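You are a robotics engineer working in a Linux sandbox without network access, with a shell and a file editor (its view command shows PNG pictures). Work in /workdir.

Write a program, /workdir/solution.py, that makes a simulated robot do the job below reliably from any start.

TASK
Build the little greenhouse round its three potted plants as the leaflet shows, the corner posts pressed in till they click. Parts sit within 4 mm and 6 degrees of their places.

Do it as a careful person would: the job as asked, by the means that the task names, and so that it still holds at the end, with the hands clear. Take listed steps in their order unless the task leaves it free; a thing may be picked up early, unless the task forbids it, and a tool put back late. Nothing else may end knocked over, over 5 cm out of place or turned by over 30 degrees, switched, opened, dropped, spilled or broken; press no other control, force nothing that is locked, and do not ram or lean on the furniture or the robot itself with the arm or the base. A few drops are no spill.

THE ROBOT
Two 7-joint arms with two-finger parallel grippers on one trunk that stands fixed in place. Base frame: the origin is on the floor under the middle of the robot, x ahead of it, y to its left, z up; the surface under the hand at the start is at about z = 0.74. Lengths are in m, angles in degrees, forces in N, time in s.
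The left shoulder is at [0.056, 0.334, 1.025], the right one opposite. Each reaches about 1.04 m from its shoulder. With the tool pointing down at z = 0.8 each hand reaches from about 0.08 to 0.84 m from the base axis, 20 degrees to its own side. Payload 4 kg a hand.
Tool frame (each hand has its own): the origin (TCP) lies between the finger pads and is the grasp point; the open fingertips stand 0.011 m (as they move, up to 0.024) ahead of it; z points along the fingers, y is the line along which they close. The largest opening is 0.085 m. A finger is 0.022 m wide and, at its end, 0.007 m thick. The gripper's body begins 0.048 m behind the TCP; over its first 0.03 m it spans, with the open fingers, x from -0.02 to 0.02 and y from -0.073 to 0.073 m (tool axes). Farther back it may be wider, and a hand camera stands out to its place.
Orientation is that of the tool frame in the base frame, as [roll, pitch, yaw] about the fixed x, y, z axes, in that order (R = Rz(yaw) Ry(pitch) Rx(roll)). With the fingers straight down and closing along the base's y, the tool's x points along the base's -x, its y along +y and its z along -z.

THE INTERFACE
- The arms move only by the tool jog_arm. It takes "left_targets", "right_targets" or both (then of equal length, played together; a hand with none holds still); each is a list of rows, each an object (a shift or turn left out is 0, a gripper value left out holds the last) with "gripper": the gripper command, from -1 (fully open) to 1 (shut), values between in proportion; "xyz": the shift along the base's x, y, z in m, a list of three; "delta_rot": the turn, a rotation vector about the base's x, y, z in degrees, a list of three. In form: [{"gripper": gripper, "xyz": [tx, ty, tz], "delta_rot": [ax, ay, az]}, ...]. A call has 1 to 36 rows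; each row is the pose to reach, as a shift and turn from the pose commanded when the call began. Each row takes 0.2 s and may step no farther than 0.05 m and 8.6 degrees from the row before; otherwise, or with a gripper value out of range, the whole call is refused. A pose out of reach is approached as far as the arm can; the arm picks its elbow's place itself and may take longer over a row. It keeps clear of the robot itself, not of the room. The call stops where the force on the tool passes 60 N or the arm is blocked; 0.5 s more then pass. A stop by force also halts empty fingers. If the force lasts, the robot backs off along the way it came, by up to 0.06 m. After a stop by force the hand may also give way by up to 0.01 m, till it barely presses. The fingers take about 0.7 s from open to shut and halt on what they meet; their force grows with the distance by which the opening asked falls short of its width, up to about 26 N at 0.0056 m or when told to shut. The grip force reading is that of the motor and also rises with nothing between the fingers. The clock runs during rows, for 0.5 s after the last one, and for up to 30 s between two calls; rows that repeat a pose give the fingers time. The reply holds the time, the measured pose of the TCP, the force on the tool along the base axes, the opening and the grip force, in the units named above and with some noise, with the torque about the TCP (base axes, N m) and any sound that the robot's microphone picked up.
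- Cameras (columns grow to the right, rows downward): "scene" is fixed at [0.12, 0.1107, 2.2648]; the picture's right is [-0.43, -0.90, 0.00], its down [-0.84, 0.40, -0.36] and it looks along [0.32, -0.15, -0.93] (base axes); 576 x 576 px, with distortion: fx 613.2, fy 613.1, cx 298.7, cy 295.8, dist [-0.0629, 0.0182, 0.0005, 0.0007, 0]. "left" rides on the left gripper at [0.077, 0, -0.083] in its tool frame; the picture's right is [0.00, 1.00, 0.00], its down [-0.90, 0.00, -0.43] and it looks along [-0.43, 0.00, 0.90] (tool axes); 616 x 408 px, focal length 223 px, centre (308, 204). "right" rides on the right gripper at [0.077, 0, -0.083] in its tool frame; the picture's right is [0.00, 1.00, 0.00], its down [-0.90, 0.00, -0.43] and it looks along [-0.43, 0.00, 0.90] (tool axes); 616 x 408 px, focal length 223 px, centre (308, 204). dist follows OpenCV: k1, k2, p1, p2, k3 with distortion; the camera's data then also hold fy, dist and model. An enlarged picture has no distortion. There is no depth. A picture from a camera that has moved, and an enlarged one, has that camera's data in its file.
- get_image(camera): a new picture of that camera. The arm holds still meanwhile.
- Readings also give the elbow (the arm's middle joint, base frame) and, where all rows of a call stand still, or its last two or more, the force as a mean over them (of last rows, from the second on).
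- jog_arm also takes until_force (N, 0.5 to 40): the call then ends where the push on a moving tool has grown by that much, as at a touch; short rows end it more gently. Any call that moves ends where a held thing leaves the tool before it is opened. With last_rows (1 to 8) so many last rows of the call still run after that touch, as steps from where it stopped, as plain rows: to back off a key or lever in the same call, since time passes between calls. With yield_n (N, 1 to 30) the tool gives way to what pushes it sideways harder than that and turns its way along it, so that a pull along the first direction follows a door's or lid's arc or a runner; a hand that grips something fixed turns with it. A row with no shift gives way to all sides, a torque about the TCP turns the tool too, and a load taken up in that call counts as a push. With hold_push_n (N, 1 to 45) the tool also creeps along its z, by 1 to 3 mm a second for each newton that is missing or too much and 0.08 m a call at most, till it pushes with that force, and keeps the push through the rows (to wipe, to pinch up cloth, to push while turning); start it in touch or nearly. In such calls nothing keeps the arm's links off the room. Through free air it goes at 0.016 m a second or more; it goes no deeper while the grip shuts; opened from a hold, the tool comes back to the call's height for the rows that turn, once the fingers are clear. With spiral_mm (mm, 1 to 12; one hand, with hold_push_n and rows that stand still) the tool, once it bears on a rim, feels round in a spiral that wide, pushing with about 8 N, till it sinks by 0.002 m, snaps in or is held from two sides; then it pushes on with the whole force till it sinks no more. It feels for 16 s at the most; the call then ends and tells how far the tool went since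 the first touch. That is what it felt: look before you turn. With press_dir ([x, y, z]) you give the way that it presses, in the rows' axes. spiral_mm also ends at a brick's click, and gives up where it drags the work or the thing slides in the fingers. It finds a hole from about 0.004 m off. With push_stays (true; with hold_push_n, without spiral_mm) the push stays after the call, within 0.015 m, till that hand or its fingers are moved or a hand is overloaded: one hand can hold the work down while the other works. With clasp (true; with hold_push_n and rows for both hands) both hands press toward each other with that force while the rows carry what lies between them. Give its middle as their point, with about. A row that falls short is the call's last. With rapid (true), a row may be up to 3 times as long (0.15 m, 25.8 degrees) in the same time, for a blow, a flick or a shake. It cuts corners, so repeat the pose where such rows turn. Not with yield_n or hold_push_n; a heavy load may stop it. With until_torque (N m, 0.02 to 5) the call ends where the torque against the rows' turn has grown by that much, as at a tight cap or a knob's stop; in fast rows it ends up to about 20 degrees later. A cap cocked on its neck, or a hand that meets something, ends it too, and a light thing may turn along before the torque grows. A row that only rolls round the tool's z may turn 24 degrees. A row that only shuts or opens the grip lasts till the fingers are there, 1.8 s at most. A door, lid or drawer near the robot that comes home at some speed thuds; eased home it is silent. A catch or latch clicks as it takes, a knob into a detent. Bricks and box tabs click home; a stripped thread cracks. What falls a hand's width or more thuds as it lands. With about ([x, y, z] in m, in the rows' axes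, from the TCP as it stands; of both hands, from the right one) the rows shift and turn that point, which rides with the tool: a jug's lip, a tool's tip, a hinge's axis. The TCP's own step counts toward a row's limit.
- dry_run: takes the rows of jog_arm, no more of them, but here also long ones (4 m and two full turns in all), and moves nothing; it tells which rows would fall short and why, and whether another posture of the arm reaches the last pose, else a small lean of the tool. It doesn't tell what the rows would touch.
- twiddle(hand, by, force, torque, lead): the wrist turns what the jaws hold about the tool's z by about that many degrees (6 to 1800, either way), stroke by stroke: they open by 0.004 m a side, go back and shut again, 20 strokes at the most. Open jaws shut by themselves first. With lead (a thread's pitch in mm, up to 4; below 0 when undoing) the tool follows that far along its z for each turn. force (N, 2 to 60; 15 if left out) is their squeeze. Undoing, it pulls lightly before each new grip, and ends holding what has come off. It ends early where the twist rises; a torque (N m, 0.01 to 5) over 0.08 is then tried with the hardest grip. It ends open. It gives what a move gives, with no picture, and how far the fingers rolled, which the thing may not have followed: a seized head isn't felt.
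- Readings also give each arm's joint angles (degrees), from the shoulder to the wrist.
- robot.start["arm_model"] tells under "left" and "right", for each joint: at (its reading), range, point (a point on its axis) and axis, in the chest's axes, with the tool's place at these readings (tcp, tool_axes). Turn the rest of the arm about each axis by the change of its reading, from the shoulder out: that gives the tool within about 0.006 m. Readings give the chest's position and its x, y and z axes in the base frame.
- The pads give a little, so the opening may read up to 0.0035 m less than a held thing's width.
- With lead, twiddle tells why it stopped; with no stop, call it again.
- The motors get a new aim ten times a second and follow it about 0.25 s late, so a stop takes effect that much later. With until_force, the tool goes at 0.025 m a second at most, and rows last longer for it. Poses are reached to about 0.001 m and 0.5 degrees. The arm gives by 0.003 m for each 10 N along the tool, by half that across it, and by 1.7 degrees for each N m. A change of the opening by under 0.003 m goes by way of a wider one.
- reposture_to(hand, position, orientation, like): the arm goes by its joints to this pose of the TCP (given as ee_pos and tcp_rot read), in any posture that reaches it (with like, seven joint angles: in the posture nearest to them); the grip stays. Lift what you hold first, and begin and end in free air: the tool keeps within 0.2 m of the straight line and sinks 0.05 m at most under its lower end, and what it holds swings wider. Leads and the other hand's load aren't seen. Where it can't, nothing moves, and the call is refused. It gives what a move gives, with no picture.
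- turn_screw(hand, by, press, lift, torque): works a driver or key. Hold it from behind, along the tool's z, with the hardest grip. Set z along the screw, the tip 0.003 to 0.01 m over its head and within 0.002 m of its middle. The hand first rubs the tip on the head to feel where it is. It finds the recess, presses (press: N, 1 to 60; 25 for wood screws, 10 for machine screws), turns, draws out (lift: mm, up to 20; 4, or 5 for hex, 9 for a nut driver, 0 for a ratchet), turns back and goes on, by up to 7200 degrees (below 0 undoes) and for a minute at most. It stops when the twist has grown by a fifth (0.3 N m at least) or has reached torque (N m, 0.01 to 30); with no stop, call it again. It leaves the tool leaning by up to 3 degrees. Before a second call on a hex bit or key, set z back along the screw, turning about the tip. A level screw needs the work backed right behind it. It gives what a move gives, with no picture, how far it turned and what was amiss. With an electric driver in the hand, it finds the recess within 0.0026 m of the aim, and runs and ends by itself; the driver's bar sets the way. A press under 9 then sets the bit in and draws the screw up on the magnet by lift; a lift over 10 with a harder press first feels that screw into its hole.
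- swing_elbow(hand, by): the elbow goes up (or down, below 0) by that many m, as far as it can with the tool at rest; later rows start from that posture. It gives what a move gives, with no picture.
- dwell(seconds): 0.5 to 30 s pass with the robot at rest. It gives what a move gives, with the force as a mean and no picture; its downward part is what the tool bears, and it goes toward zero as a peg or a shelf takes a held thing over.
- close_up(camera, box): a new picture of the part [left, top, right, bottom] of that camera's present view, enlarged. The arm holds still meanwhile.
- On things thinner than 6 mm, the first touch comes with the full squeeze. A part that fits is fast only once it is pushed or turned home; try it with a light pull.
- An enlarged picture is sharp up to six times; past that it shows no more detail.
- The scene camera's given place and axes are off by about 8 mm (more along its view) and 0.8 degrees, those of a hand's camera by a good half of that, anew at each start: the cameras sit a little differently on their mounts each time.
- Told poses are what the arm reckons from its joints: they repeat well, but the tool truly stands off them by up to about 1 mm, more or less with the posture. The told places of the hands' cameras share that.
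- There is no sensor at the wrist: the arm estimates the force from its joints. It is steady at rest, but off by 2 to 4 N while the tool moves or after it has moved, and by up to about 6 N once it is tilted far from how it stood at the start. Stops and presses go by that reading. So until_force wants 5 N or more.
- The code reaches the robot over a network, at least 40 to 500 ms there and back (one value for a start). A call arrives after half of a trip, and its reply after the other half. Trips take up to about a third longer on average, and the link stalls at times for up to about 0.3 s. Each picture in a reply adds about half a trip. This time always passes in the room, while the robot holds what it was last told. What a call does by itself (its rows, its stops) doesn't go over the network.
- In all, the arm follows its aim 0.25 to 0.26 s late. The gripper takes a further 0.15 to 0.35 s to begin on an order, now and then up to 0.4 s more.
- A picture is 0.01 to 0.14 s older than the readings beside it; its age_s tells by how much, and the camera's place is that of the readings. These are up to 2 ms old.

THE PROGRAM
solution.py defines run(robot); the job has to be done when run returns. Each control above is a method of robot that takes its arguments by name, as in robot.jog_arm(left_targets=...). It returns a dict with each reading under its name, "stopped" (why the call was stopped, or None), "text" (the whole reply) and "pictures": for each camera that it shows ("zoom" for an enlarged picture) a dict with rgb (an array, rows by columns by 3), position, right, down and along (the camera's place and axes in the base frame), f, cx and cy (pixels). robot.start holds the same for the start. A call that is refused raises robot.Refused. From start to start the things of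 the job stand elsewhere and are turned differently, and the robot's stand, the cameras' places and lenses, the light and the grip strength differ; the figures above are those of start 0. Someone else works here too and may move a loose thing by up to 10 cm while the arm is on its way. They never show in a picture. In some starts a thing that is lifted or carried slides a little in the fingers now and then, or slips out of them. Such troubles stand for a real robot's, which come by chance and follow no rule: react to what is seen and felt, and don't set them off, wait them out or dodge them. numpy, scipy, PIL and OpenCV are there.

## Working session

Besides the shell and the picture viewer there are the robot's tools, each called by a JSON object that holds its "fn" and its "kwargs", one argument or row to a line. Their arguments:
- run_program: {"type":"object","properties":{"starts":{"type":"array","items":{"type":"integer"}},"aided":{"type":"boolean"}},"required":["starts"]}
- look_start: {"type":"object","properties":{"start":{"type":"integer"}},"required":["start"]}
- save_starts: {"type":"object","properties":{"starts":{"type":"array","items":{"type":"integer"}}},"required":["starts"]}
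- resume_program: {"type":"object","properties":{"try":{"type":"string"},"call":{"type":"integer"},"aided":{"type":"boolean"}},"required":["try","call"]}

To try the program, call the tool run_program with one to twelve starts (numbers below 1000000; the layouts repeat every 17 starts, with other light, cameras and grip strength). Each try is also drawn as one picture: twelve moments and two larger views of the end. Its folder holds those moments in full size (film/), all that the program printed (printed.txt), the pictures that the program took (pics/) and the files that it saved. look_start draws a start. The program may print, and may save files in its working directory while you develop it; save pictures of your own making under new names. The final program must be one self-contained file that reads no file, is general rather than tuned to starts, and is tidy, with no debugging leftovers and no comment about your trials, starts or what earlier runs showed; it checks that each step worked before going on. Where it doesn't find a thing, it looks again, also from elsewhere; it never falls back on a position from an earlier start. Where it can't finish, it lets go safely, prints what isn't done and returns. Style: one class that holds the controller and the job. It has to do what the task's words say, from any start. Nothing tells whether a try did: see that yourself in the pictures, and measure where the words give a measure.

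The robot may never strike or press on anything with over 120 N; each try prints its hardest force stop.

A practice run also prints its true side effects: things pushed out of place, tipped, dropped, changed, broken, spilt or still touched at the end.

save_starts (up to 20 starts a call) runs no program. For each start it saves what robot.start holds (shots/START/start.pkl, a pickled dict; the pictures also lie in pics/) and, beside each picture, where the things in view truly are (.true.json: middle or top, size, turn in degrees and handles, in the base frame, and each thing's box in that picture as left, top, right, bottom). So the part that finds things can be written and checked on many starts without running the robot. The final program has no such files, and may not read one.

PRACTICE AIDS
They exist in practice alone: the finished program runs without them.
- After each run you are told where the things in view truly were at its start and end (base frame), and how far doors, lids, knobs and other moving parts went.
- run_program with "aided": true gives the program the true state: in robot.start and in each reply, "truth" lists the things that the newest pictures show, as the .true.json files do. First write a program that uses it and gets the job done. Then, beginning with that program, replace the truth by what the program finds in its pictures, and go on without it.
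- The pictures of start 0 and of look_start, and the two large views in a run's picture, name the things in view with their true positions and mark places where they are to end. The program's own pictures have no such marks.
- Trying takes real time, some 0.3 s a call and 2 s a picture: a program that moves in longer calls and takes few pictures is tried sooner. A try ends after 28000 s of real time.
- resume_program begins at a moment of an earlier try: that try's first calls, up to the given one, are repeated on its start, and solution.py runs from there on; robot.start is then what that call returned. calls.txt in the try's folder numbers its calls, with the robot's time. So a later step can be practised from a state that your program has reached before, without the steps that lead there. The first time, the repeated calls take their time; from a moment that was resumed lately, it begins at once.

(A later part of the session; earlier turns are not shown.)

{"fn": "run_program", "kwargs": {
  "starts": [0,1,2,6,7,8,9,10,11,12,13,16],
  "aided": true
}}

```text
start 0: the program ran to its end; ended at 623 s after 421 calls; force stops 0; side effects: none; picture: runs/010_start0/film.png
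truly, at the start (base frame, m): potted ruby houseleek middle [0.561, -0.459, 0.773], turned -71.0 degrees; potted white ghost plant middle [0.486, -0.224, 0.783], turned -126.0 degrees; potted golden sedum middle [0.528, -0.099, 0.774], turned -64.0 degrees; long wall pane middle [0.673, 0.286, 0.795], turned -90.0 degrees; long wall pane middle [0.723, 0.286, 0.795], turned -90.0 degrees; short wall pane middle [0.622, 0.356, 0.795], turned -90.0 degrees; short wall pane middle [0.623, 0.216, 0.795], turned -90.0 degrees; roof frame middle [0.779, -0.366, 0.771], turned -38.0 degrees; roof pane middle [0.552, 0.322, 0.766], turned -85.0 degrees; roof pane middle [0.61, -0.305, 0.766], turned -90.0 degrees; ridge cap middle [0.49, 0.053, 0.754], turned -88.0 degrees; corner post middle [0.777, 0.376, 0.809], turned -90.0 degrees; corner post middle [0.777, 0.316, 0.809], turned -90.0 degrees; corner post middle [0.777, 0.256, 0.809], turned -90.0 degrees; corner post middle [0.777, 0.196, 0.809], turned -90.0 degrees; greenhouse roof board middle [0.645, -0.305, 0.748], turned -90.0 degrees
truly, at the end (base frame, m): potted ruby houseleek middle [0.675, 0.045, 0.795], turned -101.0 degrees; potted white ghost plant middle [0.675, -0.015, 0.796], turned 175.0 degrees; potted golden sedum middle [0.675, -0.075, 0.796], turned -124.0 degrees; long wall pane middle [0.73, -0.015, 0.808], turned -90.0 degrees; long wall pane middle [0.619, -0.015, 0.808], turned -90.0 degrees; short wall pane middle [0.675, 0.085, 0.808], turned -180.0 degrees; short wall pane middle [0.675, -0.115, 0.808], turned 0.0 degrees; roof frame middle [0.676, -0.015, 0.879], turned 90.0 degrees; roof pane middle [0.714, -0.015, 0.887], turned -90.0 degrees; roof pane middle [0.637, -0.015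, 0.887], turned -90.0 degrees; ridge cap middle [0.676, -0.016, 0.904], turned -90.0 degrees; corner post middle [0.73, 0.085, 0.806], turned -89.0 degrees; corner post middle [0.62, 0.085, 0.806], turned -90.0 degrees; corner post middle [0.62, -0.115, 0.806], turned -90.0 degrees
The greenhouse is built.

start 1: the program ran to its end; ended at 717 s after 475 calls; force stops 0; side effects: none; picture: runs/010_start1/film.png
truly, at the start (base frame, m): potted ruby houseleek middle [0.475, -0.277, 0.782], turned -129.0 degrees; potted white ghost plant middle [0.46, -0.128, 0.762], turned -142.0 degrees; potted golden sedum middle [0.53, -0.454, 0.774], turned -144.0 degrees; long wall pane middle [0.629, 0.28, 0.795], turned -90.0 degrees; long wall pane middle [0.679, 0.28, 0.795], turned -90.0 degrees; short wall pane middle [0.579, 0.35, 0.795], turned -90.0 degrees; short wall pane middle [0.579, 0.21, 0.795], turned -90.0 degrees; roof frame middle [0.694, -0.282, 0.771], turned 93.0 degrees; roof pane middle [0.515, 0.28, 0.766], turned -90.0 degrees; roof pane middle [0.448, -0.466, 0.756], turned 87.0 degrees; ridge cap middle [0.452, 0.28, 0.765], turned -90.0 degrees; corner post middle [0.733, 0.37, 0.809], turned -90.0 degrees; corner post middle [0.733, 0.31, 0.809], turned -90.0 degrees; corner post middle [0.733, 0.25, 0.809], turned -90.0 degrees; corner post middle [0.733, 0.19, 0.809], turned -90.0 degrees; greenhouse pane board middle [0.595, 0.28, 0.755], turned -90.0 degrees
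truly, at the end (base frame, m): potted ruby houseleek middle [0.625, 0.044, 0.795], turned -70.0 degrees; potted white ghost plant middle [0.626, -0.016, 0.796], turned -100.0 degrees; potted golden sedum middle [0.626, -0.075, 0.796], turned -114.0 degrees; long wall pane middle [0.681, -0.015, 0.808], turned 90.0 degrees; long wall pane middle [0.571, -0.015, 0.808], turned 90.0 degrees; short wall pane middle [0.626, -0.115, 0.808], turned 180.0 degrees; short wall pane middle [0.626, 0.085, 0.808], turned 0.0 degrees; roof frame middle [0.626, -0.016, 0.879], turned -90.0 degrees; roof pane middle [0.588, -0.016, 0.887], turned -90.0 degrees; roof pane middle [0.448, -0.466, 0.756], turned 87.0 degrees; ridge cap middle [0.452, 0.28, 0.765], turned -90.0 degrees; corner post middle [0.57, -0.115, 0.806], turned -90.0 degrees; corner post middle [0.57, 0.085, 0.806], turned -90.0 degrees; corner post middle [0.68, 0.085, 0.806], turned -89.0 degrees; corner post middle [0.68, -0.115, 0.806], turned -90.0 degrees; slate base middle [0.625, -0.015, 0.756], turned -90.0 degrees
right wall pane: it did not go into its seat
near roof pane: the left arm was stopped on its way
near roof pane: the left arm was stopped on its way
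near roof pane: the left arm was stopped on its way
near roof pane: the left arm was stopped on its way
near roof pane: the left arm was stopped on its way
Not done: near roof pane, ridge cap

start 2: the program ran to its end; ended at 1085 s after 593 calls; force stops 0; side effects: none; picture: runs/010_start2/film.png
truly, at the start (base frame, m): potted ruby houseleek middle [0.362, -0.147, 0.773], turned 16.0 degrees; potted white ghost plant middle [0.446, -0.096, 0.774], turned 68.0 degrees; potted golden sedum middle [0.382, -0.3, 0.783], turned 3.0 degrees; long wall pane middle [0.576, 0.294, 0.795], turned -93.0 degrees; long wall pane middle [0.626, 0.292, 0.795], turned -93.0 degrees; short wall pane middle [0.53, 0.367, 0.795], turned -93.0 degrees; short wall pane middle [0.523, 0.227, 0.795], turned -93.0 degrees; roof frame middle [0.686, -0.388, 0.77], turned -79.0 degrees; roof pane middle [0.45, 0.337, 0.764], turned 86.0 degrees; roof pane middle [0.51, -0.305, 0.766], turned -90.0 degrees; ridge cap middle [0.349, 0.127, 0.754], turned -90.0 degrees; corner post middle [0.685, 0.379, 0.809], turned -93.0 degrees; corner post middle [0.682, 0.319, 0.809], turned -93.0 degrees; corner post middle [0.679, 0.259, 0.809], turned -93.0 degrees; corner post middle [0.676, 0.199, 0.809], turned -93.0 degrees; greenhouse pane board middle [0.543, 0.296, 0.755], turned -93.0 degrees
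truly, at the end (base frame, m): potted ruby houseleek middle [0.576, 0.044, 0.795], turned 15.0 degrees; potted white ghost plant middle [0.576, -0.015, 0.796], turned 128.0 degrees; potted golden sedum middle [0.575, -0.075, 0.796], turned -27.0 degrees; long wall pane middle [0.52, -0.014, 0.808], turned -90.0 degrees; long wall pane middle [0.63, -0.017, 0.808], turned 90.0 degrees; short wall pane middle [0.576, -0.115, 0.808], turned 180.0 degrees; short wall pane middle [0.576, 0.084, 0.808], turned 180.0 degrees; roof frame middle [0.575, -0.015, 0.879], turned 90.0 degrees; roof pane middle [0.613, -0.015, 0.887], turned 90.0 degrees; roof pane middle [0.537, -0.014, 0.887], turned -90.0 degrees; ridge cap middle [0.191, 0.142, 0.057], turned -116.0 degrees; corner post middle [0.52, 0.085, 0.806], turned -89.0 degrees; corner post middle [0.52, -0.115, 0.806], turned -90.0 degrees; corner post middle [0.63, -0.115, 0.806], turned -90.0 degrees; greenhouse roof board middle [0.545, -0.305, 0.748], turned -90.0 degrees
potted ruby houseleek: it is not where it was expected
ridge cap: it is not where it was expected
ridge cap: it was not found
ridge cap: it was not found
ridge cap: it was not found
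ridge cap: it was not found
Not done: ridge cap

start 6: the program ran to its end; ended at 1094 s after 784 calls; force stops 0; side effects: none; picture: runs/010_start6/film.png
truly, at the start (base frame, m): potted ruby houseleek middle [0.445, -0.296, 0.782], turned -118.0 degrees; potted white ghost plant middle [0.457, 0.005, 0.774], turned 49.0 degrees; potted golden sedum middle [0.473, 0.135, 0.774], turned -119.0 degrees; long wall pane middle [0.628, 0.389, 0.795], turned -92.0 degrees; long wall pane middle [0.678, 0.387, 0.795], turned -92.0 degrees; short wall pane middle [0.58, 0.461, 0.795], turned -92.0 degrees; short wall pane middle [0.575, 0.321, 0.795], turned -92.0 degrees; roof frame middle [0.734, -0.283, 0.771], turned 159.0 degrees; roof pane middle [0.514, 0.393, 0.766], turned -92.0 degrees; roof pane middle [0.56, -0.205, 0.766], turned -90.0 degrees; ridge cap middle [0.451, 0.395, 0.765], turned -92.0 degrees; corner post middle [0.735, 0.475, 0.809], turned -92.0 degrees; corner post middle [0.733, 0.415, 0.809], turned -92.0 degrees; corner post middle [0.73, 0.355, 0.809], turned -92.0 degrees; corner post middle [0.728, 0.295, 0.809], turned -92.0 degrees; greenhouse roof board middle [0.595, -0.205, 0.748], turned -90.0 degrees
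truly, at the end (base frame, m): potted ruby houseleek middle [0.625, 0.145, 0.795], turned -58.0 degrees; potted white ghost plant middle [0.625, 0.085, 0.796], turned -9.0 degrees; potted golden sedum middle [0.626, 0.025, 0.796], turned -59.0 degrees; long wall pane middle [0.57, 0.085, 0.808], turned 90.0 degrees; long wall pane middle [0.681, 0.085, 0.808], turned 90.0 degrees; short wall pane middle [0.625, 0.185, 0.808], turned 180.0 degrees; short wall pane middle [0.625, -0.015, 0.808], turned -180.0 degrees; roof frame middle [0.626, 0.086, 0.879], turned -90.0 degrees; roof pane middle [0.664, 0.086, 0.887], turned -90.0 degrees; roof pane middle [0.588, 0.085, 0.887], turned -90.0 degrees; ridge cap middle [0.626, 0.086, 0.904], turned 90.0 degrees; corner post middle [0.68, -0.015, 0.806], turned -90.0 degrees; corner post middle [0.68, 0.185, 0.806], turned -90.0 degrees; corner post middle [0.57, -0.015, 0.806], turned -90.0 degrees; corner post middle [0.57, 0.185, 0.806], turned -90.0 degrees
potted white ghost plant: it is not where it was expected
left wall pane: it did not go into its seat
near wall pane: it did not go into its seat
near wall pane: it did not go into its seat
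far roof pane: it has shifted in the fingers
near roof pane: it has shifted in the fingers
near roof pane: the right arm was stopped on its way
The greenhouse is built.

start 7: the program ran to its end; ended at 743 s after 498 calls; force stops 0; side effects: none; picture: runs/010_start7/film.png
truly, at the start (base frame, m): potted ruby houseleek middle [0.434, -0.336, 0.782], turned -23.0 degrees; potted white ghost plant middle [0.694, -0.202, 0.783], turned 91.0 degrees; potted golden sedum middle [0.462, -0.086, 0.774], turned 149.0 degrees; long wall pane middle [0.629, 0.28, 0.795], turned -90.0 degrees; long wall pane middle [0.679, 0.28, 0.795], turned -90.0 degrees; short wall pane middle [0.579, 0.35, 0.795], turned -90.0 degrees; short wall pane middle [0.579, 0.21, 0.795], turned -90.0 degrees; roof frame middle [0.744, -0.375, 0.771], turned 176.0 degrees; roof pane middle [0.515, 0.28, 0.766], turned -90.0 degrees; roof pane middle [0.567, -0.254, 0.765], turned 94.0 degrees; ridge cap middle [0.452, 0.28, 0.765], turned -90.0 degrees; corner post middle [0.733, 0.37, 0.809], turned -90.0 degrees; corner post middle [0.733, 0.31, 0.809], turned -90.0 degrees; corner post middle [0.733, 0.25, 0.809], turned -90.0 degrees; corner post middle [0.733, 0.19, 0.809], turned -90.0 degrees; greenhouse pane board middle [0.595, 0.28, 0.755], turned -90.0 degrees
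truly, at the end (base frame, m): potted ruby houseleek middle [0.626, 0.045, 0.795], turned 67.0 degrees; potted white ghost plant middle [0.625, -0.015, 0.796], turned 31.0 degrees; potted golden sedum middle [0.625, -0.076, 0.796], turned 90.0 degrees; long wall pane middle [0.68, -0.015, 0.808], turned 90.0 degrees; long wall pane middle [0.57, -0.016, 0.808], turned -90.0 degrees; short wall pane middle [0.626, -0.115, 0.808], turned 0.0 degrees; short wall pane middle [0.626, 0.085, 0.808], turned -180.0 degrees; roof frame middle [0.624, -0.014, 0.879], turned -90.0 degrees; roof pane middle [0.586, -0.015, 0.887], turned -90.0 degrees; roof pane middle [0.663, -0.016, 0.887], turned 90.0 degrees; ridge cap middle [0.624, -0.014, 0.904], turned -90.0 degrees; corner post middle [0.57, 0.085, 0.806], turned -89.0 degrees; corner post middle [0.57, -0.115, 0.806], turned -90.0 degrees; corner post middle [0.68, 0.085, 0.806], turned -90.0 degrees; corner post middle [0.68, -0.115, 0.806], turned -90.0 degrees; greenhouse roof board middle [0.595, -0.305, 0.748], turned -90.0 degrees
left wall pane: it is not where it was expected
left wall pane: it is not where it was expected
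The greenhouse is built.

start 8: the program ran to its end; ended at 732 s after 458 calls; force stops 0; side effects: none; picture: runs/010_start8/film.png
truly, at the start (base frame, m): potted ruby houseleek middle [0.502, -0.345, 0.782], turned -66.0 degrees; potted white ghost plant middle [0.506, -0.027, 0.774], turned 95.0 degrees; potted golden sedum middle [0.526, -0.233, 0.783], turned -5.0 degrees; long wall pane middle [0.679, 0.28, 0.795], turned -90.0 degrees; long wall pane middle [0.729, 0.28, 0.795], turned -90.0 degrees; short wall pane middle [0.629, 0.35, 0.795], turned -90.0 degrees; short wall pane middle [0.629, 0.21, 0.795], turned -90.0 degrees; roof frame middle [0.735, -0.305, 0.771], turned -90.0 degrees; roof pane middle [0.545, 0.23, 0.765], turned 88.0 degrees; roof pane middle [0.61, -0.305, 0.766], turned -90.0 degrees; ridge cap middle [0.468, 0.259, 0.754], turned -95.0 degrees; corner post middle [0.783, 0.37, 0.809], turned -90.0 degrees; corner post middle [0.783, 0.31, 0.809], turned -90.0 degrees; corner post middle [0.783, 0.25, 0.809], turned -90.0 degrees; corner post middle [0.783, 0.19, 0.809], turned -90.0 degrees; greenhouse roof board middle [0.645, -0.305, 0.748], turned -90.0 degrees
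truly, at the end (base frame, m): potted ruby houseleek middle [0.676, 0.045, 0.795], turned 24.0 degrees; potted white ghost plant middle [0.675, -0.015, 0.796], turned 40.0 degrees; potted golden sedum middle [0.675, -0.075, 0.796], turned -33.0 degrees; long wall pane middle [0.73, -0.015, 0.808], turned -90.0 degrees; long wall pane middle [0.62, -0.016, 0.808], turned -90.0 degrees; short wall pane middle [0.676, 0.085, 0.808], turned 0.0 degrees; short wall pane middle [0.676, -0.115, 0.808], turned 0.0 degrees; roof frame middle [0.675, -0.015, 0.879], turned -90.0 degrees; roof pane middle [0.713, -0.017, 0.887], turned 90.0 degrees; roof pane middle [0.637, -0.015, 0.887], turned -90.0 degrees; ridge cap middle [0.675, -0.016, 0.904], turned -90.0 degrees; corner post middle [0.73, 0.085, 0.806], turned -90.0 degrees; corner post middle [0.62, 0.085, 0.806], turned -90.0 degrees; corner post middle [0.62, -0.115, 0.806], turned -90.0 degrees; corner post middle [0.73, -0.115, 0.806], turned -90.0 degrees
roof frame: the fingers met something on their way to it
The greenhouse is built.

start 9: the program ran to its end; ended at 838 s after 486 calls; force stops 0; side effects: none; picture: runs/010_start9/film.png
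truly, at the start (base frame, m): potted ruby houseleek middle [0.478, -0.119, 0.773], turned -173.0 degrees; potted white ghost plant middle [0.471, -0.391, 0.783], turned 117.0 degrees; potted golden sedum middle [0.436, -0.301, 0.783], turned -2.0 degrees; long wall pane middle [0.627, 0.282, 0.795], turned -91.0 degrees; long wall pane middle [0.677, 0.281, 0.795], turned -91.0 degrees; short wall pane middle [0.579, 0.353, 0.795], turned -91.0 degrees; short wall pane middle [0.576, 0.213, 0.795], turned -91.0 degrees; roof frame middle [0.704, -0.314, 0.771], turned 94.0 degrees; roof pane middle [0.461, 0.044, 0.749], turned -72.0 degrees; roof pane middle [0.56, -0.305, 0.766], turned -90.0 degrees; ridge cap middle [0.516, 0.387, 0.759], turned 93.0 degrees; corner post middle [0.733, 0.37, 0.809], turned -91.0 degrees; corner post middle [0.732, 0.31, 0.809], turned -91.0 degrees; corner post middle [0.731, 0.25, 0.809], turned -91.0 degrees; corner post middle [0.729, 0.19, 0.809], turned -91.0 degrees; greenhouse pane board middle [0.593, 0.283, 0.755], turned -91.0 degrees
truly, at the end (base frame, m): potted ruby houseleek middle [0.625, 0.045, 0.795], turned -172.0 degrees; potted white ghost plant middle [0.625, -0.015, 0.796], turned -3.0 degrees; potted golden sedum middle [0.624, -0.075, 0.796], turned -32.0 degrees; long wall pane middle [0.681, -0.015, 0.808], turned 90.0 degrees; long wall pane middle [0.571, -0.015, 0.808], turned 90.0 degrees; short wall pane middle [0.625, -0.115, 0.808], turned 180.0 degrees; short wall pane middle [0.625, 0.086, 0.808], turned 180.0 degrees; roof frame middle [0.625, -0.015, 0.879], turned -90.0 degrees; roof pane middle [0.663, -0.014, 0.887], turned -90.0 degrees; roof pane middle [0.587, -0.015, 0.887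], turned -90.0 degrees; ridge cap middle [0.625, -0.014, 0.904], turned -90.0 degrees; corner post middle [0.68, -0.115, 0.806], turned -90.0 degrees; corner post middle [0.68, 0.085, 0.806], turned -90.0 degrees; corner post middle [0.57, 0.085, 0.806], turned -90.0 degrees; corner post middle [0.57, -0.115, 0.806], turned -90.0 degrees; greenhouse roof board middle [0.595, -0.305, 0.748], turned -90.0 degrees
near roof pane: it has shifted in the fingers
The greenhouse is built.

start 10: the program ran to its end; ended at 849 s after 527 calls; force stops 0; side effects: none; picture: runs/010_start10/film.png
truly, at the start (base frame, m): potted ruby houseleek middle [0.485, -0.389, 0.762], turned 167.0 degrees; potted white ghost plant middle [0.759, -0.013, 0.774], turned -166.0 degrees; potted golden sedum middle [0.659, -0.141, 0.783], turned -75.0 degrees; long wall pane middle [0.629, 0.38, 0.795], turned -90.0 degrees; long wall pane middle [0.679, 0.38, 0.795], turned -90.0 degrees; short wall pane middle [0.579, 0.45, 0.795], turned -90.0 degrees; short wall pane middle [0.579, 0.31, 0.795], turned -90.0 degrees; roof frame middle [0.752, -0.281, 0.771], turned -162.0 degrees; roof pane middle [0.515, 0.38, 0.766], turned -90.0 degrees; roof pane middle [0.499, -0.19, 0.758], turned -88.0 degrees; ridge cap middle [0.422, 0.253, 0.751], turned -77.0 degrees; corner post middle [0.733, 0.47, 0.809], turned -90.0 degrees; corner post middle [0.733, 0.41, 0.809], turned -90.0 degrees; corner post middle [0.733, 0.35, 0.809], turned -90.0 degrees; corner post middle [0.733, 0.29, 0.809], turned -90.0 degrees; greenhouse pane board middle [0.595, 0.38, 0.755], turned -90.0 degrees
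truly, at the end (base frame, m): potted ruby houseleek middle [0.625, 0.145, 0.795], turned -57.0 degrees; potted white ghost plant middle [0.625, 0.085, 0.796], turned 134.0 degrees; potted golden sedum middle [0.626, 0.025, 0.796], turned -16.0 degrees; long wall pane middle [0.681, 0.086, 0.808], turned 90.0 degrees; long wall pane middle [0.571, 0.085, 0.808], turned -90.0 degrees; short wall pane middle [0.625, 0.186, 0.808], turned 0.0 degrees; short wall pane middle [0.625, -0.014, 0.808], turned 0.0 degrees; roof frame middle [0.625, 0.085, 0.879], turned -90.0 degrees; roof pane middle [0.663, 0.087, 0.887], turned -90.0 degrees; roof pane middle [0.587, 0.085, 0.887], turned -90.0 degrees; ridge cap middle [0.422, 0.253, 0.751], turned -77.0 degrees; corner post middle [0.57, -0.015, 0.806], turned -90.0 degrees; corner post middle [0.68, -0.015, 0.806], turned -90.0 degrees; corner post middle [0.68, 0.185, 0.806], turned -90.0 degrees; corner post middle [0.57, 0.185, 0.806], turned -89.0 degrees
ridge cap: the left arm was stopped on its way
ridge cap: no hand can take it to its place
ridge cap: no hand can take it to its place
ridge cap: no hand can take it to its place
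ridge cap: no hand can take it to its place
Not done: ridge cap

start 11: the program ran to its end; ended at 728 s after 505 calls; force stops 0; side effects: none; picture: runs/010_start11/film.png
truly, at the start (base frame, m): potted ruby houseleek middle [0.431, -0.379, 0.762], turned -4.0 degrees; potted white ghost plant middle [0.429, 0.024, 0.774], turned -146.0 degrees; potted golden sedum middle [0.385, -0.234, 0.783], turned 43.0 degrees; long wall pane middle [0.579, 0.38, 0.795], turned -90.0 degrees; long wall pane middle [0.629, 0.38, 0.795], turned -90.0 degrees; short wall pane middle [0.529, 0.45, 0.795], turned -90.0 degrees; short wall pane middle [0.529, 0.31, 0.795], turned -90.0 degrees; roof frame middle [0.626, -0.263, 0.771], turned 97.0 degrees; roof pane middle [0.465, 0.38, 0.766], turned -90.0 degrees; roof pane middle [0.51, -0.205, 0.766], turned -90.0 degrees; ridge cap middle [0.402, 0.38, 0.765], turned -90.0 degrees; corner post middle [0.683, 0.47, 0.809], turned -90.0 degrees; corner post middle [0.683, 0.41, 0.809], turned -90.0 degrees; corner post middle [0.683, 0.35, 0.809], turned -90.0 degrees; corner post middle [0.683, 0.29, 0.809], turned -90.0 degrees; greenhouse roof board middle [0.545, -0.205, 0.748], turned -90.0 degrees
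truly, at the end (base frame, m): potted ruby houseleek middle [0.575, 0.146, 0.795], turned 71.0 degrees; potted white ghost plant middle [0.575, 0.085, 0.796], turned -86.0 degrees; potted golden sedum middle [0.574, 0.024, 0.796], turned 102.0 degrees; long wall pane middle [0.521, 0.086, 0.808], turned -90.0 degrees; long wall pane middle [0.63, 0.085, 0.808], turned -90.0 degrees; short wall pane middle [0.576, -0.016, 0.808], turned -180.0 degrees; short wall pane middle [0.575, 0.184, 0.808], turned 180.0 degrees; roof frame middle [0.574, 0.086, 0.879], turned -90.0 degrees; roof pane middle [0.612, 0.085, 0.887], turned -90.0 degrees; roof pane middle [0.536, 0.085, 0.887], turned -90.0 degrees; ridge cap middle [0.574, 0.085, 0.904], turned 90.0 degrees; corner post middle [0.52, 0.185, 0.806], turned -90.0 degrees; corner post middle [0.52, -0.015, 0.806], turned -90.0 degrees; corner post middle [0.63, 0.185, 0.806], turned -90.0 degrees; corner post middle [0.63, -0.015, 0.806], turned -90.0 degrees; greenhouse pane board middle [0.545, 0.38, 0.755], turned -90.0 degrees
far wall pane: it did not go into its seat
The greenhouse is built.

start 12: the program ran to its end; ended at 920 s after 494 calls; force stops 0; side effects: none; picture: runs/010_start12/film.png
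truly, at the start (base frame, m): potted ruby houseleek middle [0.46, -0.173, 0.773], turned 149.0 degrees; potted white ghost plant middle [0.52, -0.302, 0.783], turned 54.0 degrees; potted golden sedum middle [0.576, -0.489, 0.762], turned 173.0 degrees; long wall pane middle [0.679, 0.28, 0.795], turned -90.0 degrees; long wall pane middle [0.729, 0.28, 0.795], turned -90.0 degrees; short wall pane middle [0.629, 0.35, 0.795], turned -90.0 degrees; short wall pane middle [0.629, 0.21, 0.795], turned -90.0 degrees; roof frame middle [0.747, -0.362, 0.771], turned 98.0 degrees; roof pane middle [0.565, 0.28, 0.766], turned -90.0 degrees; roof pane middle [0.61, -0.305, 0.766], turned -90.0 degrees; ridge cap middle [0.464, 0.348, 0.754], turned -88.0 degrees; corner post middle [0.783, 0.37, 0.809], turned -90.0 degrees; corner post middle [0.783, 0.31, 0.809], turned -90.0 degrees; corner post middle [0.783, 0.25, 0.809], turned -90.0 degrees; corner post middle [0.783, 0.19, 0.809], turned -90.0 degrees; slate base middle [0.675, -0.015, 0.756], turned -90.0 degrees
truly, at the end (base frame, m): potted ruby houseleek middle [0.675, 0.045, 0.795], turned 148.0 degrees; potted white ghost plant middle [0.675, -0.015, 0.796], turned 179.0 degrees; potted golden sedum middle [0.675, -0.075, 0.796], turned -19.0 degrees; long wall pane middle [0.68, 0.28, 0.795], turned -90.0 degrees; long wall pane middle [0.73, 0.28, 0.795], turned -90.0 degrees; short wall pane middle [0.628, 0.351, 0.795], turned -90.0 degrees; short wall pane middle [0.676, -0.115, 0.808], turned 0.0 degrees; roof frame middle [0.747, -0.362, 0.771], turned 98.0 degrees; roof pane middle [0.565, 0.28, 0.766], turned -90.0 degrees; roof pane middle [0.61, -0.305, 0.766], turned -90.0 degrees; ridge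 cap middle [0.464, 0.348, 0.754], turned -88.0 degrees; corner post middle [0.73, 0.085, 0.806], turned -90.0 degrees; corner post middle [0.62, -0.115, 0.806], turned -89.0 degrees; corner post middle [0.62, 0.085, 0.806], turned -89.0 degrees; corner post middle [0.73, -0.115, 0.806], turned -90.0 degrees
left wall pane: it did not go into its seat
left wall pane: it did not go into its seat
left wall pane: it is not where it was expected
left wall pane: it did not go into its seat
left wall pane: it is not where it was expected
Not done: left wall pane, far wall pane, near wall pane, roof frame, far roof pane, near roof pane, ridge cap

start 13: the program ran to its end; ended at 1120 s after 654 calls; force stops 0; side effects: none; picture: runs/010_start13/film.png
truly, at the start (base frame, m): potted ruby houseleek middle [0.395, -0.374, 0.782], turned 140.0 degrees; potted white ghost plant middle [0.425, -0.068, 0.774], turned -116.0 degrees; potted golden sedum middle [0.493, -0.408, 0.774], turned -2.0 degrees; long wall pane middle [0.579, 0.33, 0.795], turned -90.0 degrees; long wall pane middle [0.629, 0.33, 0.795], turned -90.0 degrees; short wall pane middle [0.529, 0.4, 0.795], turned -90.0 degrees; short wall pane middle [0.529, 0.26, 0.795], turned -90.0 degrees; roof frame middle [0.635, -0.255, 0.771], turned -90.0 degrees; roof pane middle [0.465, 0.33, 0.766], turned -90.0 degrees; roof pane middle [0.441, -0.236, 0.758], turned 176.0 degrees; ridge cap middle [0.403, 0.106, 0.754], turned -62.0 degrees; corner post middle [0.683, 0.42, 0.809], turned -90.0 degrees; corner post middle [0.683, 0.36, 0.809], turned -90.0 degrees; corner post middle [0.683, 0.3, 0.809], turned -90.0 degrees; corner post middle [0.683, 0.24, 0.809], turned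 -90.0 degrees; greenhouse roof board middle [0.545, -0.255, 0.748], turned -90.0 degrees
truly, at the end (base frame, m): potted ruby houseleek middle [0.575, 0.095, 0.795], turned -131.0 degrees; potted white ghost plant middle [0.575, 0.035, 0.796], turned -60.0 degrees; potted golden sedum middle [0.575, -0.025, 0.796], turned -2.0 degrees; long wall pane middle [0.631, 0.036, 0.808], turned 90.0 degrees; long wall pane middle [0.52, 0.036, 0.808], turned 90.0 degrees; short wall pane middle [0.575, -0.065, 0.808], turned 0.0 degrees; short wall pane middle [0.575, 0.136, 0.808], turned 180.0 degrees; roof frame middle [0.575, 0.036, 0.879], turned -90.0 degrees; roof pane middle [0.537, 0.036, 0.887], turned -90.0 degrees; roof pane middle [0.613, 0.037, 0.887], turned -90.0 degrees; ridge cap middle [0.575, 0.036, 0.904], turned 90.0 degrees; corner post middle [0.52, -0.065, 0.806], turned -90.0 degrees; corner post middle [0.63, -0.065, 0.806], turned -90.0 degrees; corner post middle [0.63, 0.135, 0.806], turned -90.0 degrees; corner post middle [0.52, 0.135, 0.806], turned -90.0 degrees; greenhouse roof board middle [0.545, -0.255, 0.748], turned -90.0 degrees
far wall pane: the left arm was stopped on its way
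far wall pane: it did not go into its seat
far wall pane: it did not go into its seat
near wall pane: it did not go into its seat
The greenhouse is built.

start 16: the program ran to its end; ended at 731 s after 469 calls; force stops 0; side effects: none; picture: runs/010_start16/film.png
truly, at the start (base frame, m): potted ruby houseleek middle [0.539, -0.323, 0.782], turned -170.0 degrees; potted white ghost plant middle [0.509, 0.076, 0.774], turned 127.0 degrees; potted golden sedum middle [0.493, 0.0, 0.774], turned -98.0 degrees; long wall pane middle [0.679, 0.38, 0.795], turned -90.0 degrees; long wall pane middle [0.729, 0.38, 0.795], turned -90.0 degrees; short wall pane middle [0.629, 0.45, 0.795], turned -90.0 degrees; short wall pane middle [0.629, 0.31, 0.795], turned -90.0 degrees; roof frame middle [0.773, -0.233, 0.771], turned -94.0 degrees; roof pane middle [0.565, 0.38, 0.766], turned -90.0 degrees; roof pane middle [0.61, -0.205, 0.766], turned -90.0 degrees; ridge cap middle [0.502, 0.38, 0.765], turned -90.0 degrees; corner post middle [0.783, 0.47, 0.809], turned -90.0 degrees; corner post middle [0.783, 0.41, 0.809], turned -90.0 degrees; corner post middle [0.783, 0.35, 0.809], turned -90.0 degrees; corner post middle [0.783, 0.29, 0.809], turned -90.0 degrees; greenhouse roof board middle [0.645, -0.205, 0.748], turned -90.0 degrees
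truly, at the end (base frame, m): potted ruby houseleek middle [0.676, 0.144, 0.795], turned -80.0 degrees; potted white ghost plant middle [0.675, 0.085, 0.796], turned 157.0 degrees; potted golden sedum middle [0.675, 0.025, 0.796], turned -38.0 degrees; long wall pane middle [0.729, 0.085, 0.808], turned 90.0 degrees; long wall pane middle [0.62, 0.085, 0.808], turned -90.0 degrees; short wall pane middle [0.675, -0.016, 0.808], turned 180.0 degrees; short wall pane middle [0.675, 0.184, 0.808], turned 180.0 degrees; roof frame middle [0.773, -0.233, 0.771], turned -94.0 degrees; roof pane middle [0.564, 0.38, 0.766], turned -90.0 degrees; roof pane middle [0.61, -0.205, 0.766], turned -90.0 degrees; ridge cap middle [0.501, 0.38, 0.765], turned -90.0 degrees; corner post middle [0.62, 0.185, 0.806], turned -89.0 degrees; corner post middle [0.62, -0.015, 0.806], turned -90.0 degrees; corner post middle [0.73, 0.185, 0.806], turned -90.0 degrees; corner post middle [0.73, -0.015, 0.806], turned -90.0 degrees
roof frame: the right arm was stopped on its way
roof frame: the right arm was stopped on its way
roof frame: the right arm was stopped on its way
roof frame: the right arm was stopped on its way
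roof frame: the right arm was stopped on its way
Not done: roof frame, far roof pane, near roof pane, ridge cap
```

```bash
cd /workdir && cp -r src bak/src010 && sed -i 's/l=l.split(. track.)\[0\]/l=l.split(" track")[0]+(" qs"+l.split(" qs")[1] if " qs" in l else "")/' rep.py && python3 rep.py 010_start1 010_start2 010_start12 | cut -c1-260
```

```text
== 010_start1 real time 1342
#132 t=199 far right post: left cost 1.8 lean 30 yaw -1>-0 from [732.5 189.5 765.3]
 rest [-0.4 -0.2 -2.3] F [0.2, -0.4, 0.0] heard: snap
#225 t=330 right wall pane: left cost 3.0 lean 22 yaw -90>-0 from [580. 210.1 749.2]
 take #228 n1 q 0.39 step [-2.6 0. -0.1 -0.2 -0.1 -0. ] err [-0. 2.6 0.6] yaw -0.2 tilt 1.3/1
 take #232 n1 q 0.87 step [ 0.1 -0.2 -0.1 0. 0.1 -0. ] err [-0.3 2.5 0.5] yaw -0.2 tilt 1.3/1
 take #232 n2 q 0.55 step [-0.3 0.1 0.2 0. -0.1 0. ] err [-0.2 2.8 0.7] yaw -0.2 tilt 1.3/1
 aim #238 n1 q 0.63 step [ 0. -0.2 0.1 -0. -0. 0.1] err [-2.9 -0. 0.5] yaw -0.0 tilt 0.3/0 qs [63, 63, 63, 63, 63, 63]
 aim #241 n1 q 0.63 step [ 0. -0. 0. -0. -0. -0.] err [-3. -0.6 0.8] yaw -0.6 tilt 0.2/0 qs [63, 63, 63, 63, 63, 63]
 rest [-1. -0.6 91.7] F [-1.9, 0.4, 0.0]
 aim #246 n1 q 0.87 step [ 0. -0. 0.1 -0. -0. -0. ] err [-2.9 -0.5 0.8] yaw 0.0 tilt 0.2/0 qs [86, 87, 63, 63, 76, 67]
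 rest [-1.1 -0.5 92.5] F [-0.9, 1.7, -0.1]
#249 t=366 SETBACK it did not go into its seat
#358 t=540 near wall pane: left cost 0.9 lean 12 yaw 90>-90 from [680.4 279.4 748. ]
 rest [-0.3 0.5 -2.2] F [-1.5, 0.3, -0.7]
#433 t=658 near roof pane: left cost 8.5 lean 55 yaw -33>-24 from [ 446.2 -465.7 745.4]
 #434 t=661.0 jog_arm ['left hand out of reach, approached as far as the arm can: row 12 (row 12: the arm would meet the other arm; short by 0.021 m and 0.0 degrees)']
#434 t=661 SETBACK the left arm was stopped on its way
 #435 t=663.7 jog_arm ['stops so far: 1', 'stopped in row 5 (left hand): the arm was blocked (hand on the other arm); the commanded pose is now the measured one']
 #436 t=667.9 jog_arm ['stops so far: 1']
 #437 t=669.5 jog_arm ['stops so far: 1']
 #439 t=670.4 jog_arm ['stops so far: 1']
 #441 t=672.8 jog_arm ['stops so far: 1']
 #442 t=673.6 jog_arm ['stops so far: 1']
 #444 t=674.5 jog_arm ['stops so far: 1']
 #446 t=678.3 jog_arm ['stops so far: 1']
 #447 t=679.1 jog_arm ['stops so far: 1']
 #449 t=680.1 jog_arm ['stops so far: 1']
 #451 t=682.3 jog_arm ['stops so far: 1']
 #452 t=683.2 jog_arm ['stops so far: 1']
 #454 t=684.1 jog_arm ['stops so far: 1']
 #456 t=686.5 jog_arm ['stops so far: 1']
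 #457 t=687.4 jog_arm ['stops so far: 1']
 #459 t=688.3 jog_arm ['stops so far: 1']
 #461 t=691.1 jog_arm ['stops so far: 1']
 #462 t=692.6 jog_arm ['stops so far: 1']
 #464 t=693.6 jog_arm ['stops so far: 1']
#465 t=694 near roof pane: left cost 8.5 lean 55 yaw -35>-24 from [ 447.7 -465.4 746.4]
 #466 t=698.5 jog_arm ['stops so far: 1']
 #467 t=700.4 jog_arm ['stops so far: 1']
 #468 t=703.6 reposture_to ['stops so far: 1']
 #469 t=707.2 jog_arm ['left hand out of reach, approached as far as the arm can: row 15 (row 15: the arm would meet the other arm; short by 0.018 m and 0.0 degrees)', 'stops so far: 1']
#469 t=707 SETBACK the left arm was stopped on its way
 #470 t=709.8 jog_arm ['left hand out of reach, approached as far as the arm can: row 5 (row 5: the arm would meet the other arm; short by 0.012 m and 0.0 degrees)', 'stops so far: 1']
 #471 t=711.3 jog_arm ['stops so far: 2', 'stopped in row 5 (right hand): the arm was blocked (hand on the other arm); the commanded pose is now the measured one']
#471 t=711 SETBACK the left arm was stopped on its way
 #472 t=712.7 jog_arm ['stops so far: 3', 'stopped in row 4 (right hand): the arm was blocked (hand on the other arm); the commanded pose is now the measured one']
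#472 t=713 SETBACK the left arm was stopped on its way
 #473 t=714.2 jog_arm ['stops so far: 4', 'stopped in row 5 (right hand): the arm was blocked (hand on the other arm); the commanded pose is now the measured one']
#473 t=714 SETBACK the left arm was stopped on its way
 #474 t=715.7 jog_arm ['stops so far: 5', 'stopped in row 5 (right hand): the arm was blocked (hand on the other arm); the commanded pose is now the measured one']
 #475 t=716.6 jog_arm ['stops so far: 5']
   repostures 2
== 010_start12 real time 1606
#110 t=209 potted golden sedum: right cost 7.6 lean 90 yaw -98>-53 from [ 581. -455. 758.8] STAGE
 take #113 n1 q 0.90 step [ 3.6 0.2 -0.5 -0.1 -0.8 -0. ] err [ 0.3 1.1 -0.9] yaw 0.0 tilt 80.0/80
#149 t=313 far right post: left cost 4.9 lean 37 yaw -0>0 from [783.3 191.4 765.6]
 rest [ 0.4 0.1 13. ] F [-0.5, 0.9, 1.7]
#250 t=478 right wall pane: left cost 3.8 lean 30 yaw -90>0 from [630.4 211.5 748.7]
 aim #263 n1 q 0.67 step [ -0.1 0.7 -19.2 -0. 0. 0.1] err [ -1.2 0.6 -18.8] yaw 0.1 tilt 0.3/1 qs [45, 50, 41, 43, 67, 62]
 rest [ 0.3 0. -19.6] F [-0.9, 1.8, 2.4]
#271 t=525 left wall pane: left cost 1.6 lean 12 yaw -90>0 from [629.3 350.8 749. ]
 take #274 n1 q 0.45 step [-4.9 1.6 -0.3 -0.2 -0.7 -0.3] err [0.3 6.3 0.2] yaw 0.2 tilt 1.1/0
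 take #278 n1 q 0.63 step [ 0. 0. -0.2 0.2 0.1 -0. ] err [0.2 6.3 0. ] yaw 0.2 tilt 1.2/0
 take #278 n2 q 0.47 step [-0.2 0. 0.2 0. 0.1 0.1] err [0.3 6.4 0.2] yaw 0.2 tilt 1.1/0
 aim #284 n1 q 0.85 step [-0. 0.3 -9.5 -0. 0. -0. ] err [ -6.8 0.2 -10.2] yaw -0.2 tilt 0.2/1 qs [63, 37, 85, 72, 75, 0]
 aim #287 n1 q 0.88 step [ 0. 0.1 -0.2 0. -0. 0. ] err [ -6.8 0.7 -10. ] yaw 0.3 tilt 0.2/1 qs [80, 74, 75, 88, 14, 10]
 rest [-0.4 -0.8 91.5] F [-1.5, 0.9, 1.7]
 aim #292 n1 q 0.80 step [ 0. 0. -0.3 0. -0. -0. ] err [ -6.4 -0. -10.4] yaw 0.2 tilt 0.1/1 qs [80, 74, 75, 76, 14, 15]
 rest [ 0.1 -1.2 91.1] F [-1.9, 1.5, 2.1]
#295 t=568 SETBACK it did not go into its seat
#330 t=620 left wall pane: left cost 1.6 lean 12 yaw -90>0 from [630.6 351.8 749. ]
 take #333 n1 q 0.40 step [-4.9 0.4 -0.4 0.2 -0.8 -0.1] err [0.1 6.4 0. ] yaw -0.1 tilt 2.4/2
 take #337 n1 q 0.51 step [-0. -0.3 -0. 0.2 -0. 0.1] err [-0.4 6.4 -0. ] yaw -0.0 tilt 2.6/2
 take #337 n2 q 0.42 step [-0.1 0. 0.8 -0. 0.1 -0. ] err [-0.4 6.4 0.8] yaw -0.0 tilt 2.6/2
 aim #343 n1 q 0.91 step [ -0. 0.5 -13.7 -0.1 -0. 0.1] err [ -6.7 0.1 -13.8] yaw 0.1 tilt 0.2/1 qs [73, 75, 80, 91, 75, 4]
 aim #346 n1 q 0.76 step [ 0. 0.1 -0.2 0. 0. -0. ] err [ -7. -0.2 -13.1] yaw 0.1 tilt 0.2/1 qs [73, 75, 76, 48, 25, 14]
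 rest [ 0.1 0.4 88.3] F [-1.7, 1.0, 2.2]
 aim #351 n1 q 0.76 step [-0. 0. -0.2 0. 0. -0. ] err [ -6.6 0.2 -13.5] yaw 0.1 tilt 0.2/1 qs [76, 75, 76, 57, 25, 5]
 rest [-0.7 -0.4 87.5] F [-3.3, 1.2, 2.9]
#354 t=670 SETBACK it did not go into its seat
#389 t=724 left wall pane: left cost 1.6 lean 12 yaw -90>0 from [628.3 352.3 748. ]
 take #392 n1 q 0.29 step [0. 0. 0. 0. 0. 0.] err [-0.6 1. -0.5] yaw 0.3 tilt 1.2/3
#392 t=738 SETBACK it is not where it was expected
#423 t=778 left wall pane: left cost 1.6 lean 12 yaw -90>0 from [630.3 352.1 749.1]
 aim #436 n1 q 0.60 step [ -0. 0.1 -15. -0. -0. 0.4] err [-0.6 -0.4 -8. ] yaw 0.7 tilt 0.2/3 qs [29, 40, 50, 60, 36, 30]
 aim #439 n1 q 0.79 step [ 0. 0.1 -0. 0. -0. 0.2] err [-1.2 0.2 -8.8] yaw 0.4 tilt 0.1/2 qs [72, 74, 79, 23, 25, 10]
 rest [-0.9 0.2 81.9] F [-2.3, 0.4, 2.0]
 aim #444 n1 q 0.75 step [ 0. 0.1 -0.1 0. -0. 0.1] err [-1.5 -0.3 -8.3] yaw 0.0 tilt 0.4/3 qs [64, 75, 75, 4, 25, 0]
 rest [-1. -0.6 82. ] F [-2.7, -0.1, 2.6]
#447 t=830 SETBACK it did not go into its seat
#482 t=884 left wall pane: left cost 1.6 lean 12 yaw -90>0 from [629.9 352.1 748.4]
 take #487 n1 q 0.49 step [ 0.4 1.2 -0.7 0.6 -0. 0.1] err [ 0.6 0.6 -0.8] yaw 0.3 tilt 3.0/3
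 take #491 n1 q 0.32 step [0. 0. 0. 0. 0. 0.] err [ 0.6 0.6 -0.8] yaw 0.3 tilt 3.0/3
#491 t=911 SETBACK it is not where it was expected
   repostures 4
== 010_start2 real time 1909
#63 t=117 potted ruby houseleek: left cost 0.2 lean 12 yaw -0>-0 from [ 362.4 -145.2 739. ]
 take #70 n2 q 0.34 step [0. 0. 0. 0. 0. 0.] err [-1.7 -0.2 -1.1] yaw 0.0 tilt 0.5/0
#70 t=148 SETBACK it is not where it was expected
#148 t=288 potted golden sedum: left cost 0.4 lean 12 yaw -30>-60 from [ 381.7 -298.8 746.4]
 take #155 n2 q 0.43 step [ 0.1 -0.1 -0. -0. -0. -0. ] err [-0.7 0.4 -1.9] yaw 0.0 tilt 0.6/0
#171 t=331 far right post: left cost 0.6 lean 22 yaw -3>-0 from [678. 197.7 765.9]
 rest [-0.7 0. 2.5] F [-0.4, 0.4, -1.7] heard: snap
#194 t=372 far left post: left cost 0.2 lean 12 yaw -3>-0 from [689.1 379.4 763.1]
 aim #210 n1 q 0.67 step [ -0.2 -0.1 -19.3 -0.1 -0.1 0.1] err [ -0.5 0.7 -16.8] yaw -0.5 tilt 0.2/2 qs [50, 54, 67, 48, 67, 63]
 aim #213 n1 q 0.45 step [-4.5 -0. 1.1 -0. 3. 0. ] err [ -2.5 1.2 -15.8] yaw -0.0 tilt 3.1/2 qs [45, 40, 38, 39, 40, 32]
 rest [ 3.7 -0.8 -13.7] F [-0.5, 1.2, 19.9]
 aim #221 n1 q 0.37 step [ 0.1 -0.1 -0.3 -0.1 0. -0.1] err [ -0.6 0.2 -29.1] yaw -0.4 tilt 0.5/1 qs [37, 31, 29, 29, 27, 24]
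 site q 0.48 [-1.3 -0.7 -0.2 0. -0. 0.1] gap 18.0
 aim #224 n1 q 0.36 step [ 0. -0. -0.1 -0. 0. -0.1] err [ -0.8 1.2 -29.9] yaw -0.4 tilt 0.2/1 qs [36, 34, 25, 29, 29, 23]
 rest [ -0.7 0.2 -28.2] F [-3.1, 0.3, 2.5] heard: snap
#257 t=480 near left post: left cost 0.2 lean 12 yaw -3>-0 from [685.7 317.7 769.2]
 take #260 n1 q 0.84 step [-2.7 2. -3.4 -0.6 1.6 -0.7] err [0.7 0.7 0.9] yaw -0.2 tilt 0.7/0
 aim #273 n1 q 0.57 step [ 0.6 -0.1 -18.4 -0.2 -0.9 0. ] err [ -0.1 0.5 -18.5] yaw -0.2 tilt 0.8/1 qs [41, 56, 55, 54, 57, 47]
 aim #276 n1 q 0.53 step [-4.7 -0.5 1.3 -0.3 3.1 -0. ] err [ -2.4 0.2 -16.6] yaw -0.2 tilt 2.6/1 qs [53, 39, 39, 43, 30, 34]
 rest [ -0.8 0.1 -18.6] F [-3.4, 0.7, 19.1] heard: snap
#286 t=531 right wall pane: left cost 1.5 lean 12 yaw 87>-0 from [532.6 368.1 746.6]
 aim #299 n1 q 0.35 step [ 0. 0.1 -15. 0. 0. -0.1] err [ -0.1 0.3 -17.8] yaw -0.1 tilt 0.2/1 qs [10, 25, 30, 35, 35, 30]
 aim #302 n1 q 0.52 step [ -0.1 -0. -20. 0. 0. -0. ] err [ 0.4 0.3 -38.8] yaw -0.2 tilt 0.2/0 qs [15, 45, 40, 39, 52, 45]
 aim #305 n1 q 0.50 step [ -0.1 -0. -20.1 0. 0. 0. ] err [ -0.3 -0. -57.9] yaw -0.2 tilt 0.2/0 qs [33, 41, 48, 48, 50, 50]
 rest [ -0.1 -0.3 -24.9] F [1.1, 0.2, -1.3]
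#313 t=586 left wall pane: left cost 1.5 lean 12 yaw 87>-0 from [526.7 227.5 747.3]
 aim #326 n1 q 0.40 step [ 0. 0.4 0.8 -0.1 -0. 0.2] err [ 1.3 0.9 -2. ] yaw -0.3 tilt 0.1/1 qs [40, 35, 10, 15, 30, 35]
#337 t=634 far wall pane: left cost 0.9 lean 12 yaw 87>-90 from [630.3 291.4 747.7]
 take #340 n1 q 0.68 step [ 0.7 0.2 -0.1 0.3 0.2 0.2] err [ 2.6 0.4 -0.9] yaw 0.1 tilt 1.9/0
 aim #351 n1 q 0.91 step [-0. 0.2 -0.6 -0.1 0. 0.3] err [ 1. 0.7 -3.9] yaw -0.2 tilt 0.2/1 qs [91, 67, 67, 41, 64, 57]
 aim #354 n1 q 0.95 step [-0. 0.1 0. -0.1 0. -0.1] err [ 1.2 -0. -4.2] yaw -0.3 tilt 0.3/1 qs [95, 67, 66, 66, 73, 52]
 rest [-0.5 -0.8 -2.6] F [-1.2, -1.1, 0.6]
#362 t=689 near wall pane: left cost 0.9 lean 12 yaw 87>90 from [581.8 293.7 747.6]
 take #366 n1 q 0.71 step [ 0.7 0.7 -0.2 0.3 0.2 0.1] err [ 3. -0.2 -1.2] yaw -0.0 tilt 2.8/0
 take #370 n1 q 0.95 step [-0.7 1.1 -0.4 0.5 -0.2 0.2] err [ 2.3 -1.1 -1.7] yaw 0.1 tilt 2.2/0
 take #370 n2 q 0.66 step [ 0. 0.5 -0.6 0.3 0.2 -0.1] err [ 2.1 -0.8 -2.3] yaw 0.0 tilt 2.0/0
#460 t=874 ridge cap: left cost 6.2 lean 15 yaw 97>90 from [351.2 127.7 756.2]
 take #464 n1 q 0.65 step [-1.1 2. -3.3 -0.3 -0.5 -0.2] err [ 0.2 -0.5 3. ] yaw -0.8 tilt 49.2/0
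 take #468 n1 q 0.30 step [0. 0. 0. 0. 0. 0.] err [4.2 1.5 2. ] yaw -0.8 tilt 49.2/4
#468 t=892 SETBACK it is not where it was expected
 #469 t=895.0 jog_arm ['heard: thud, thud']
#499 t=937 SETBACK it was not found
#529 t=981 SETBACK it was not found
#561 t=1031 SETBACK it was not found
#591 t=1076 SETBACK it was not found
   repostures 4
```

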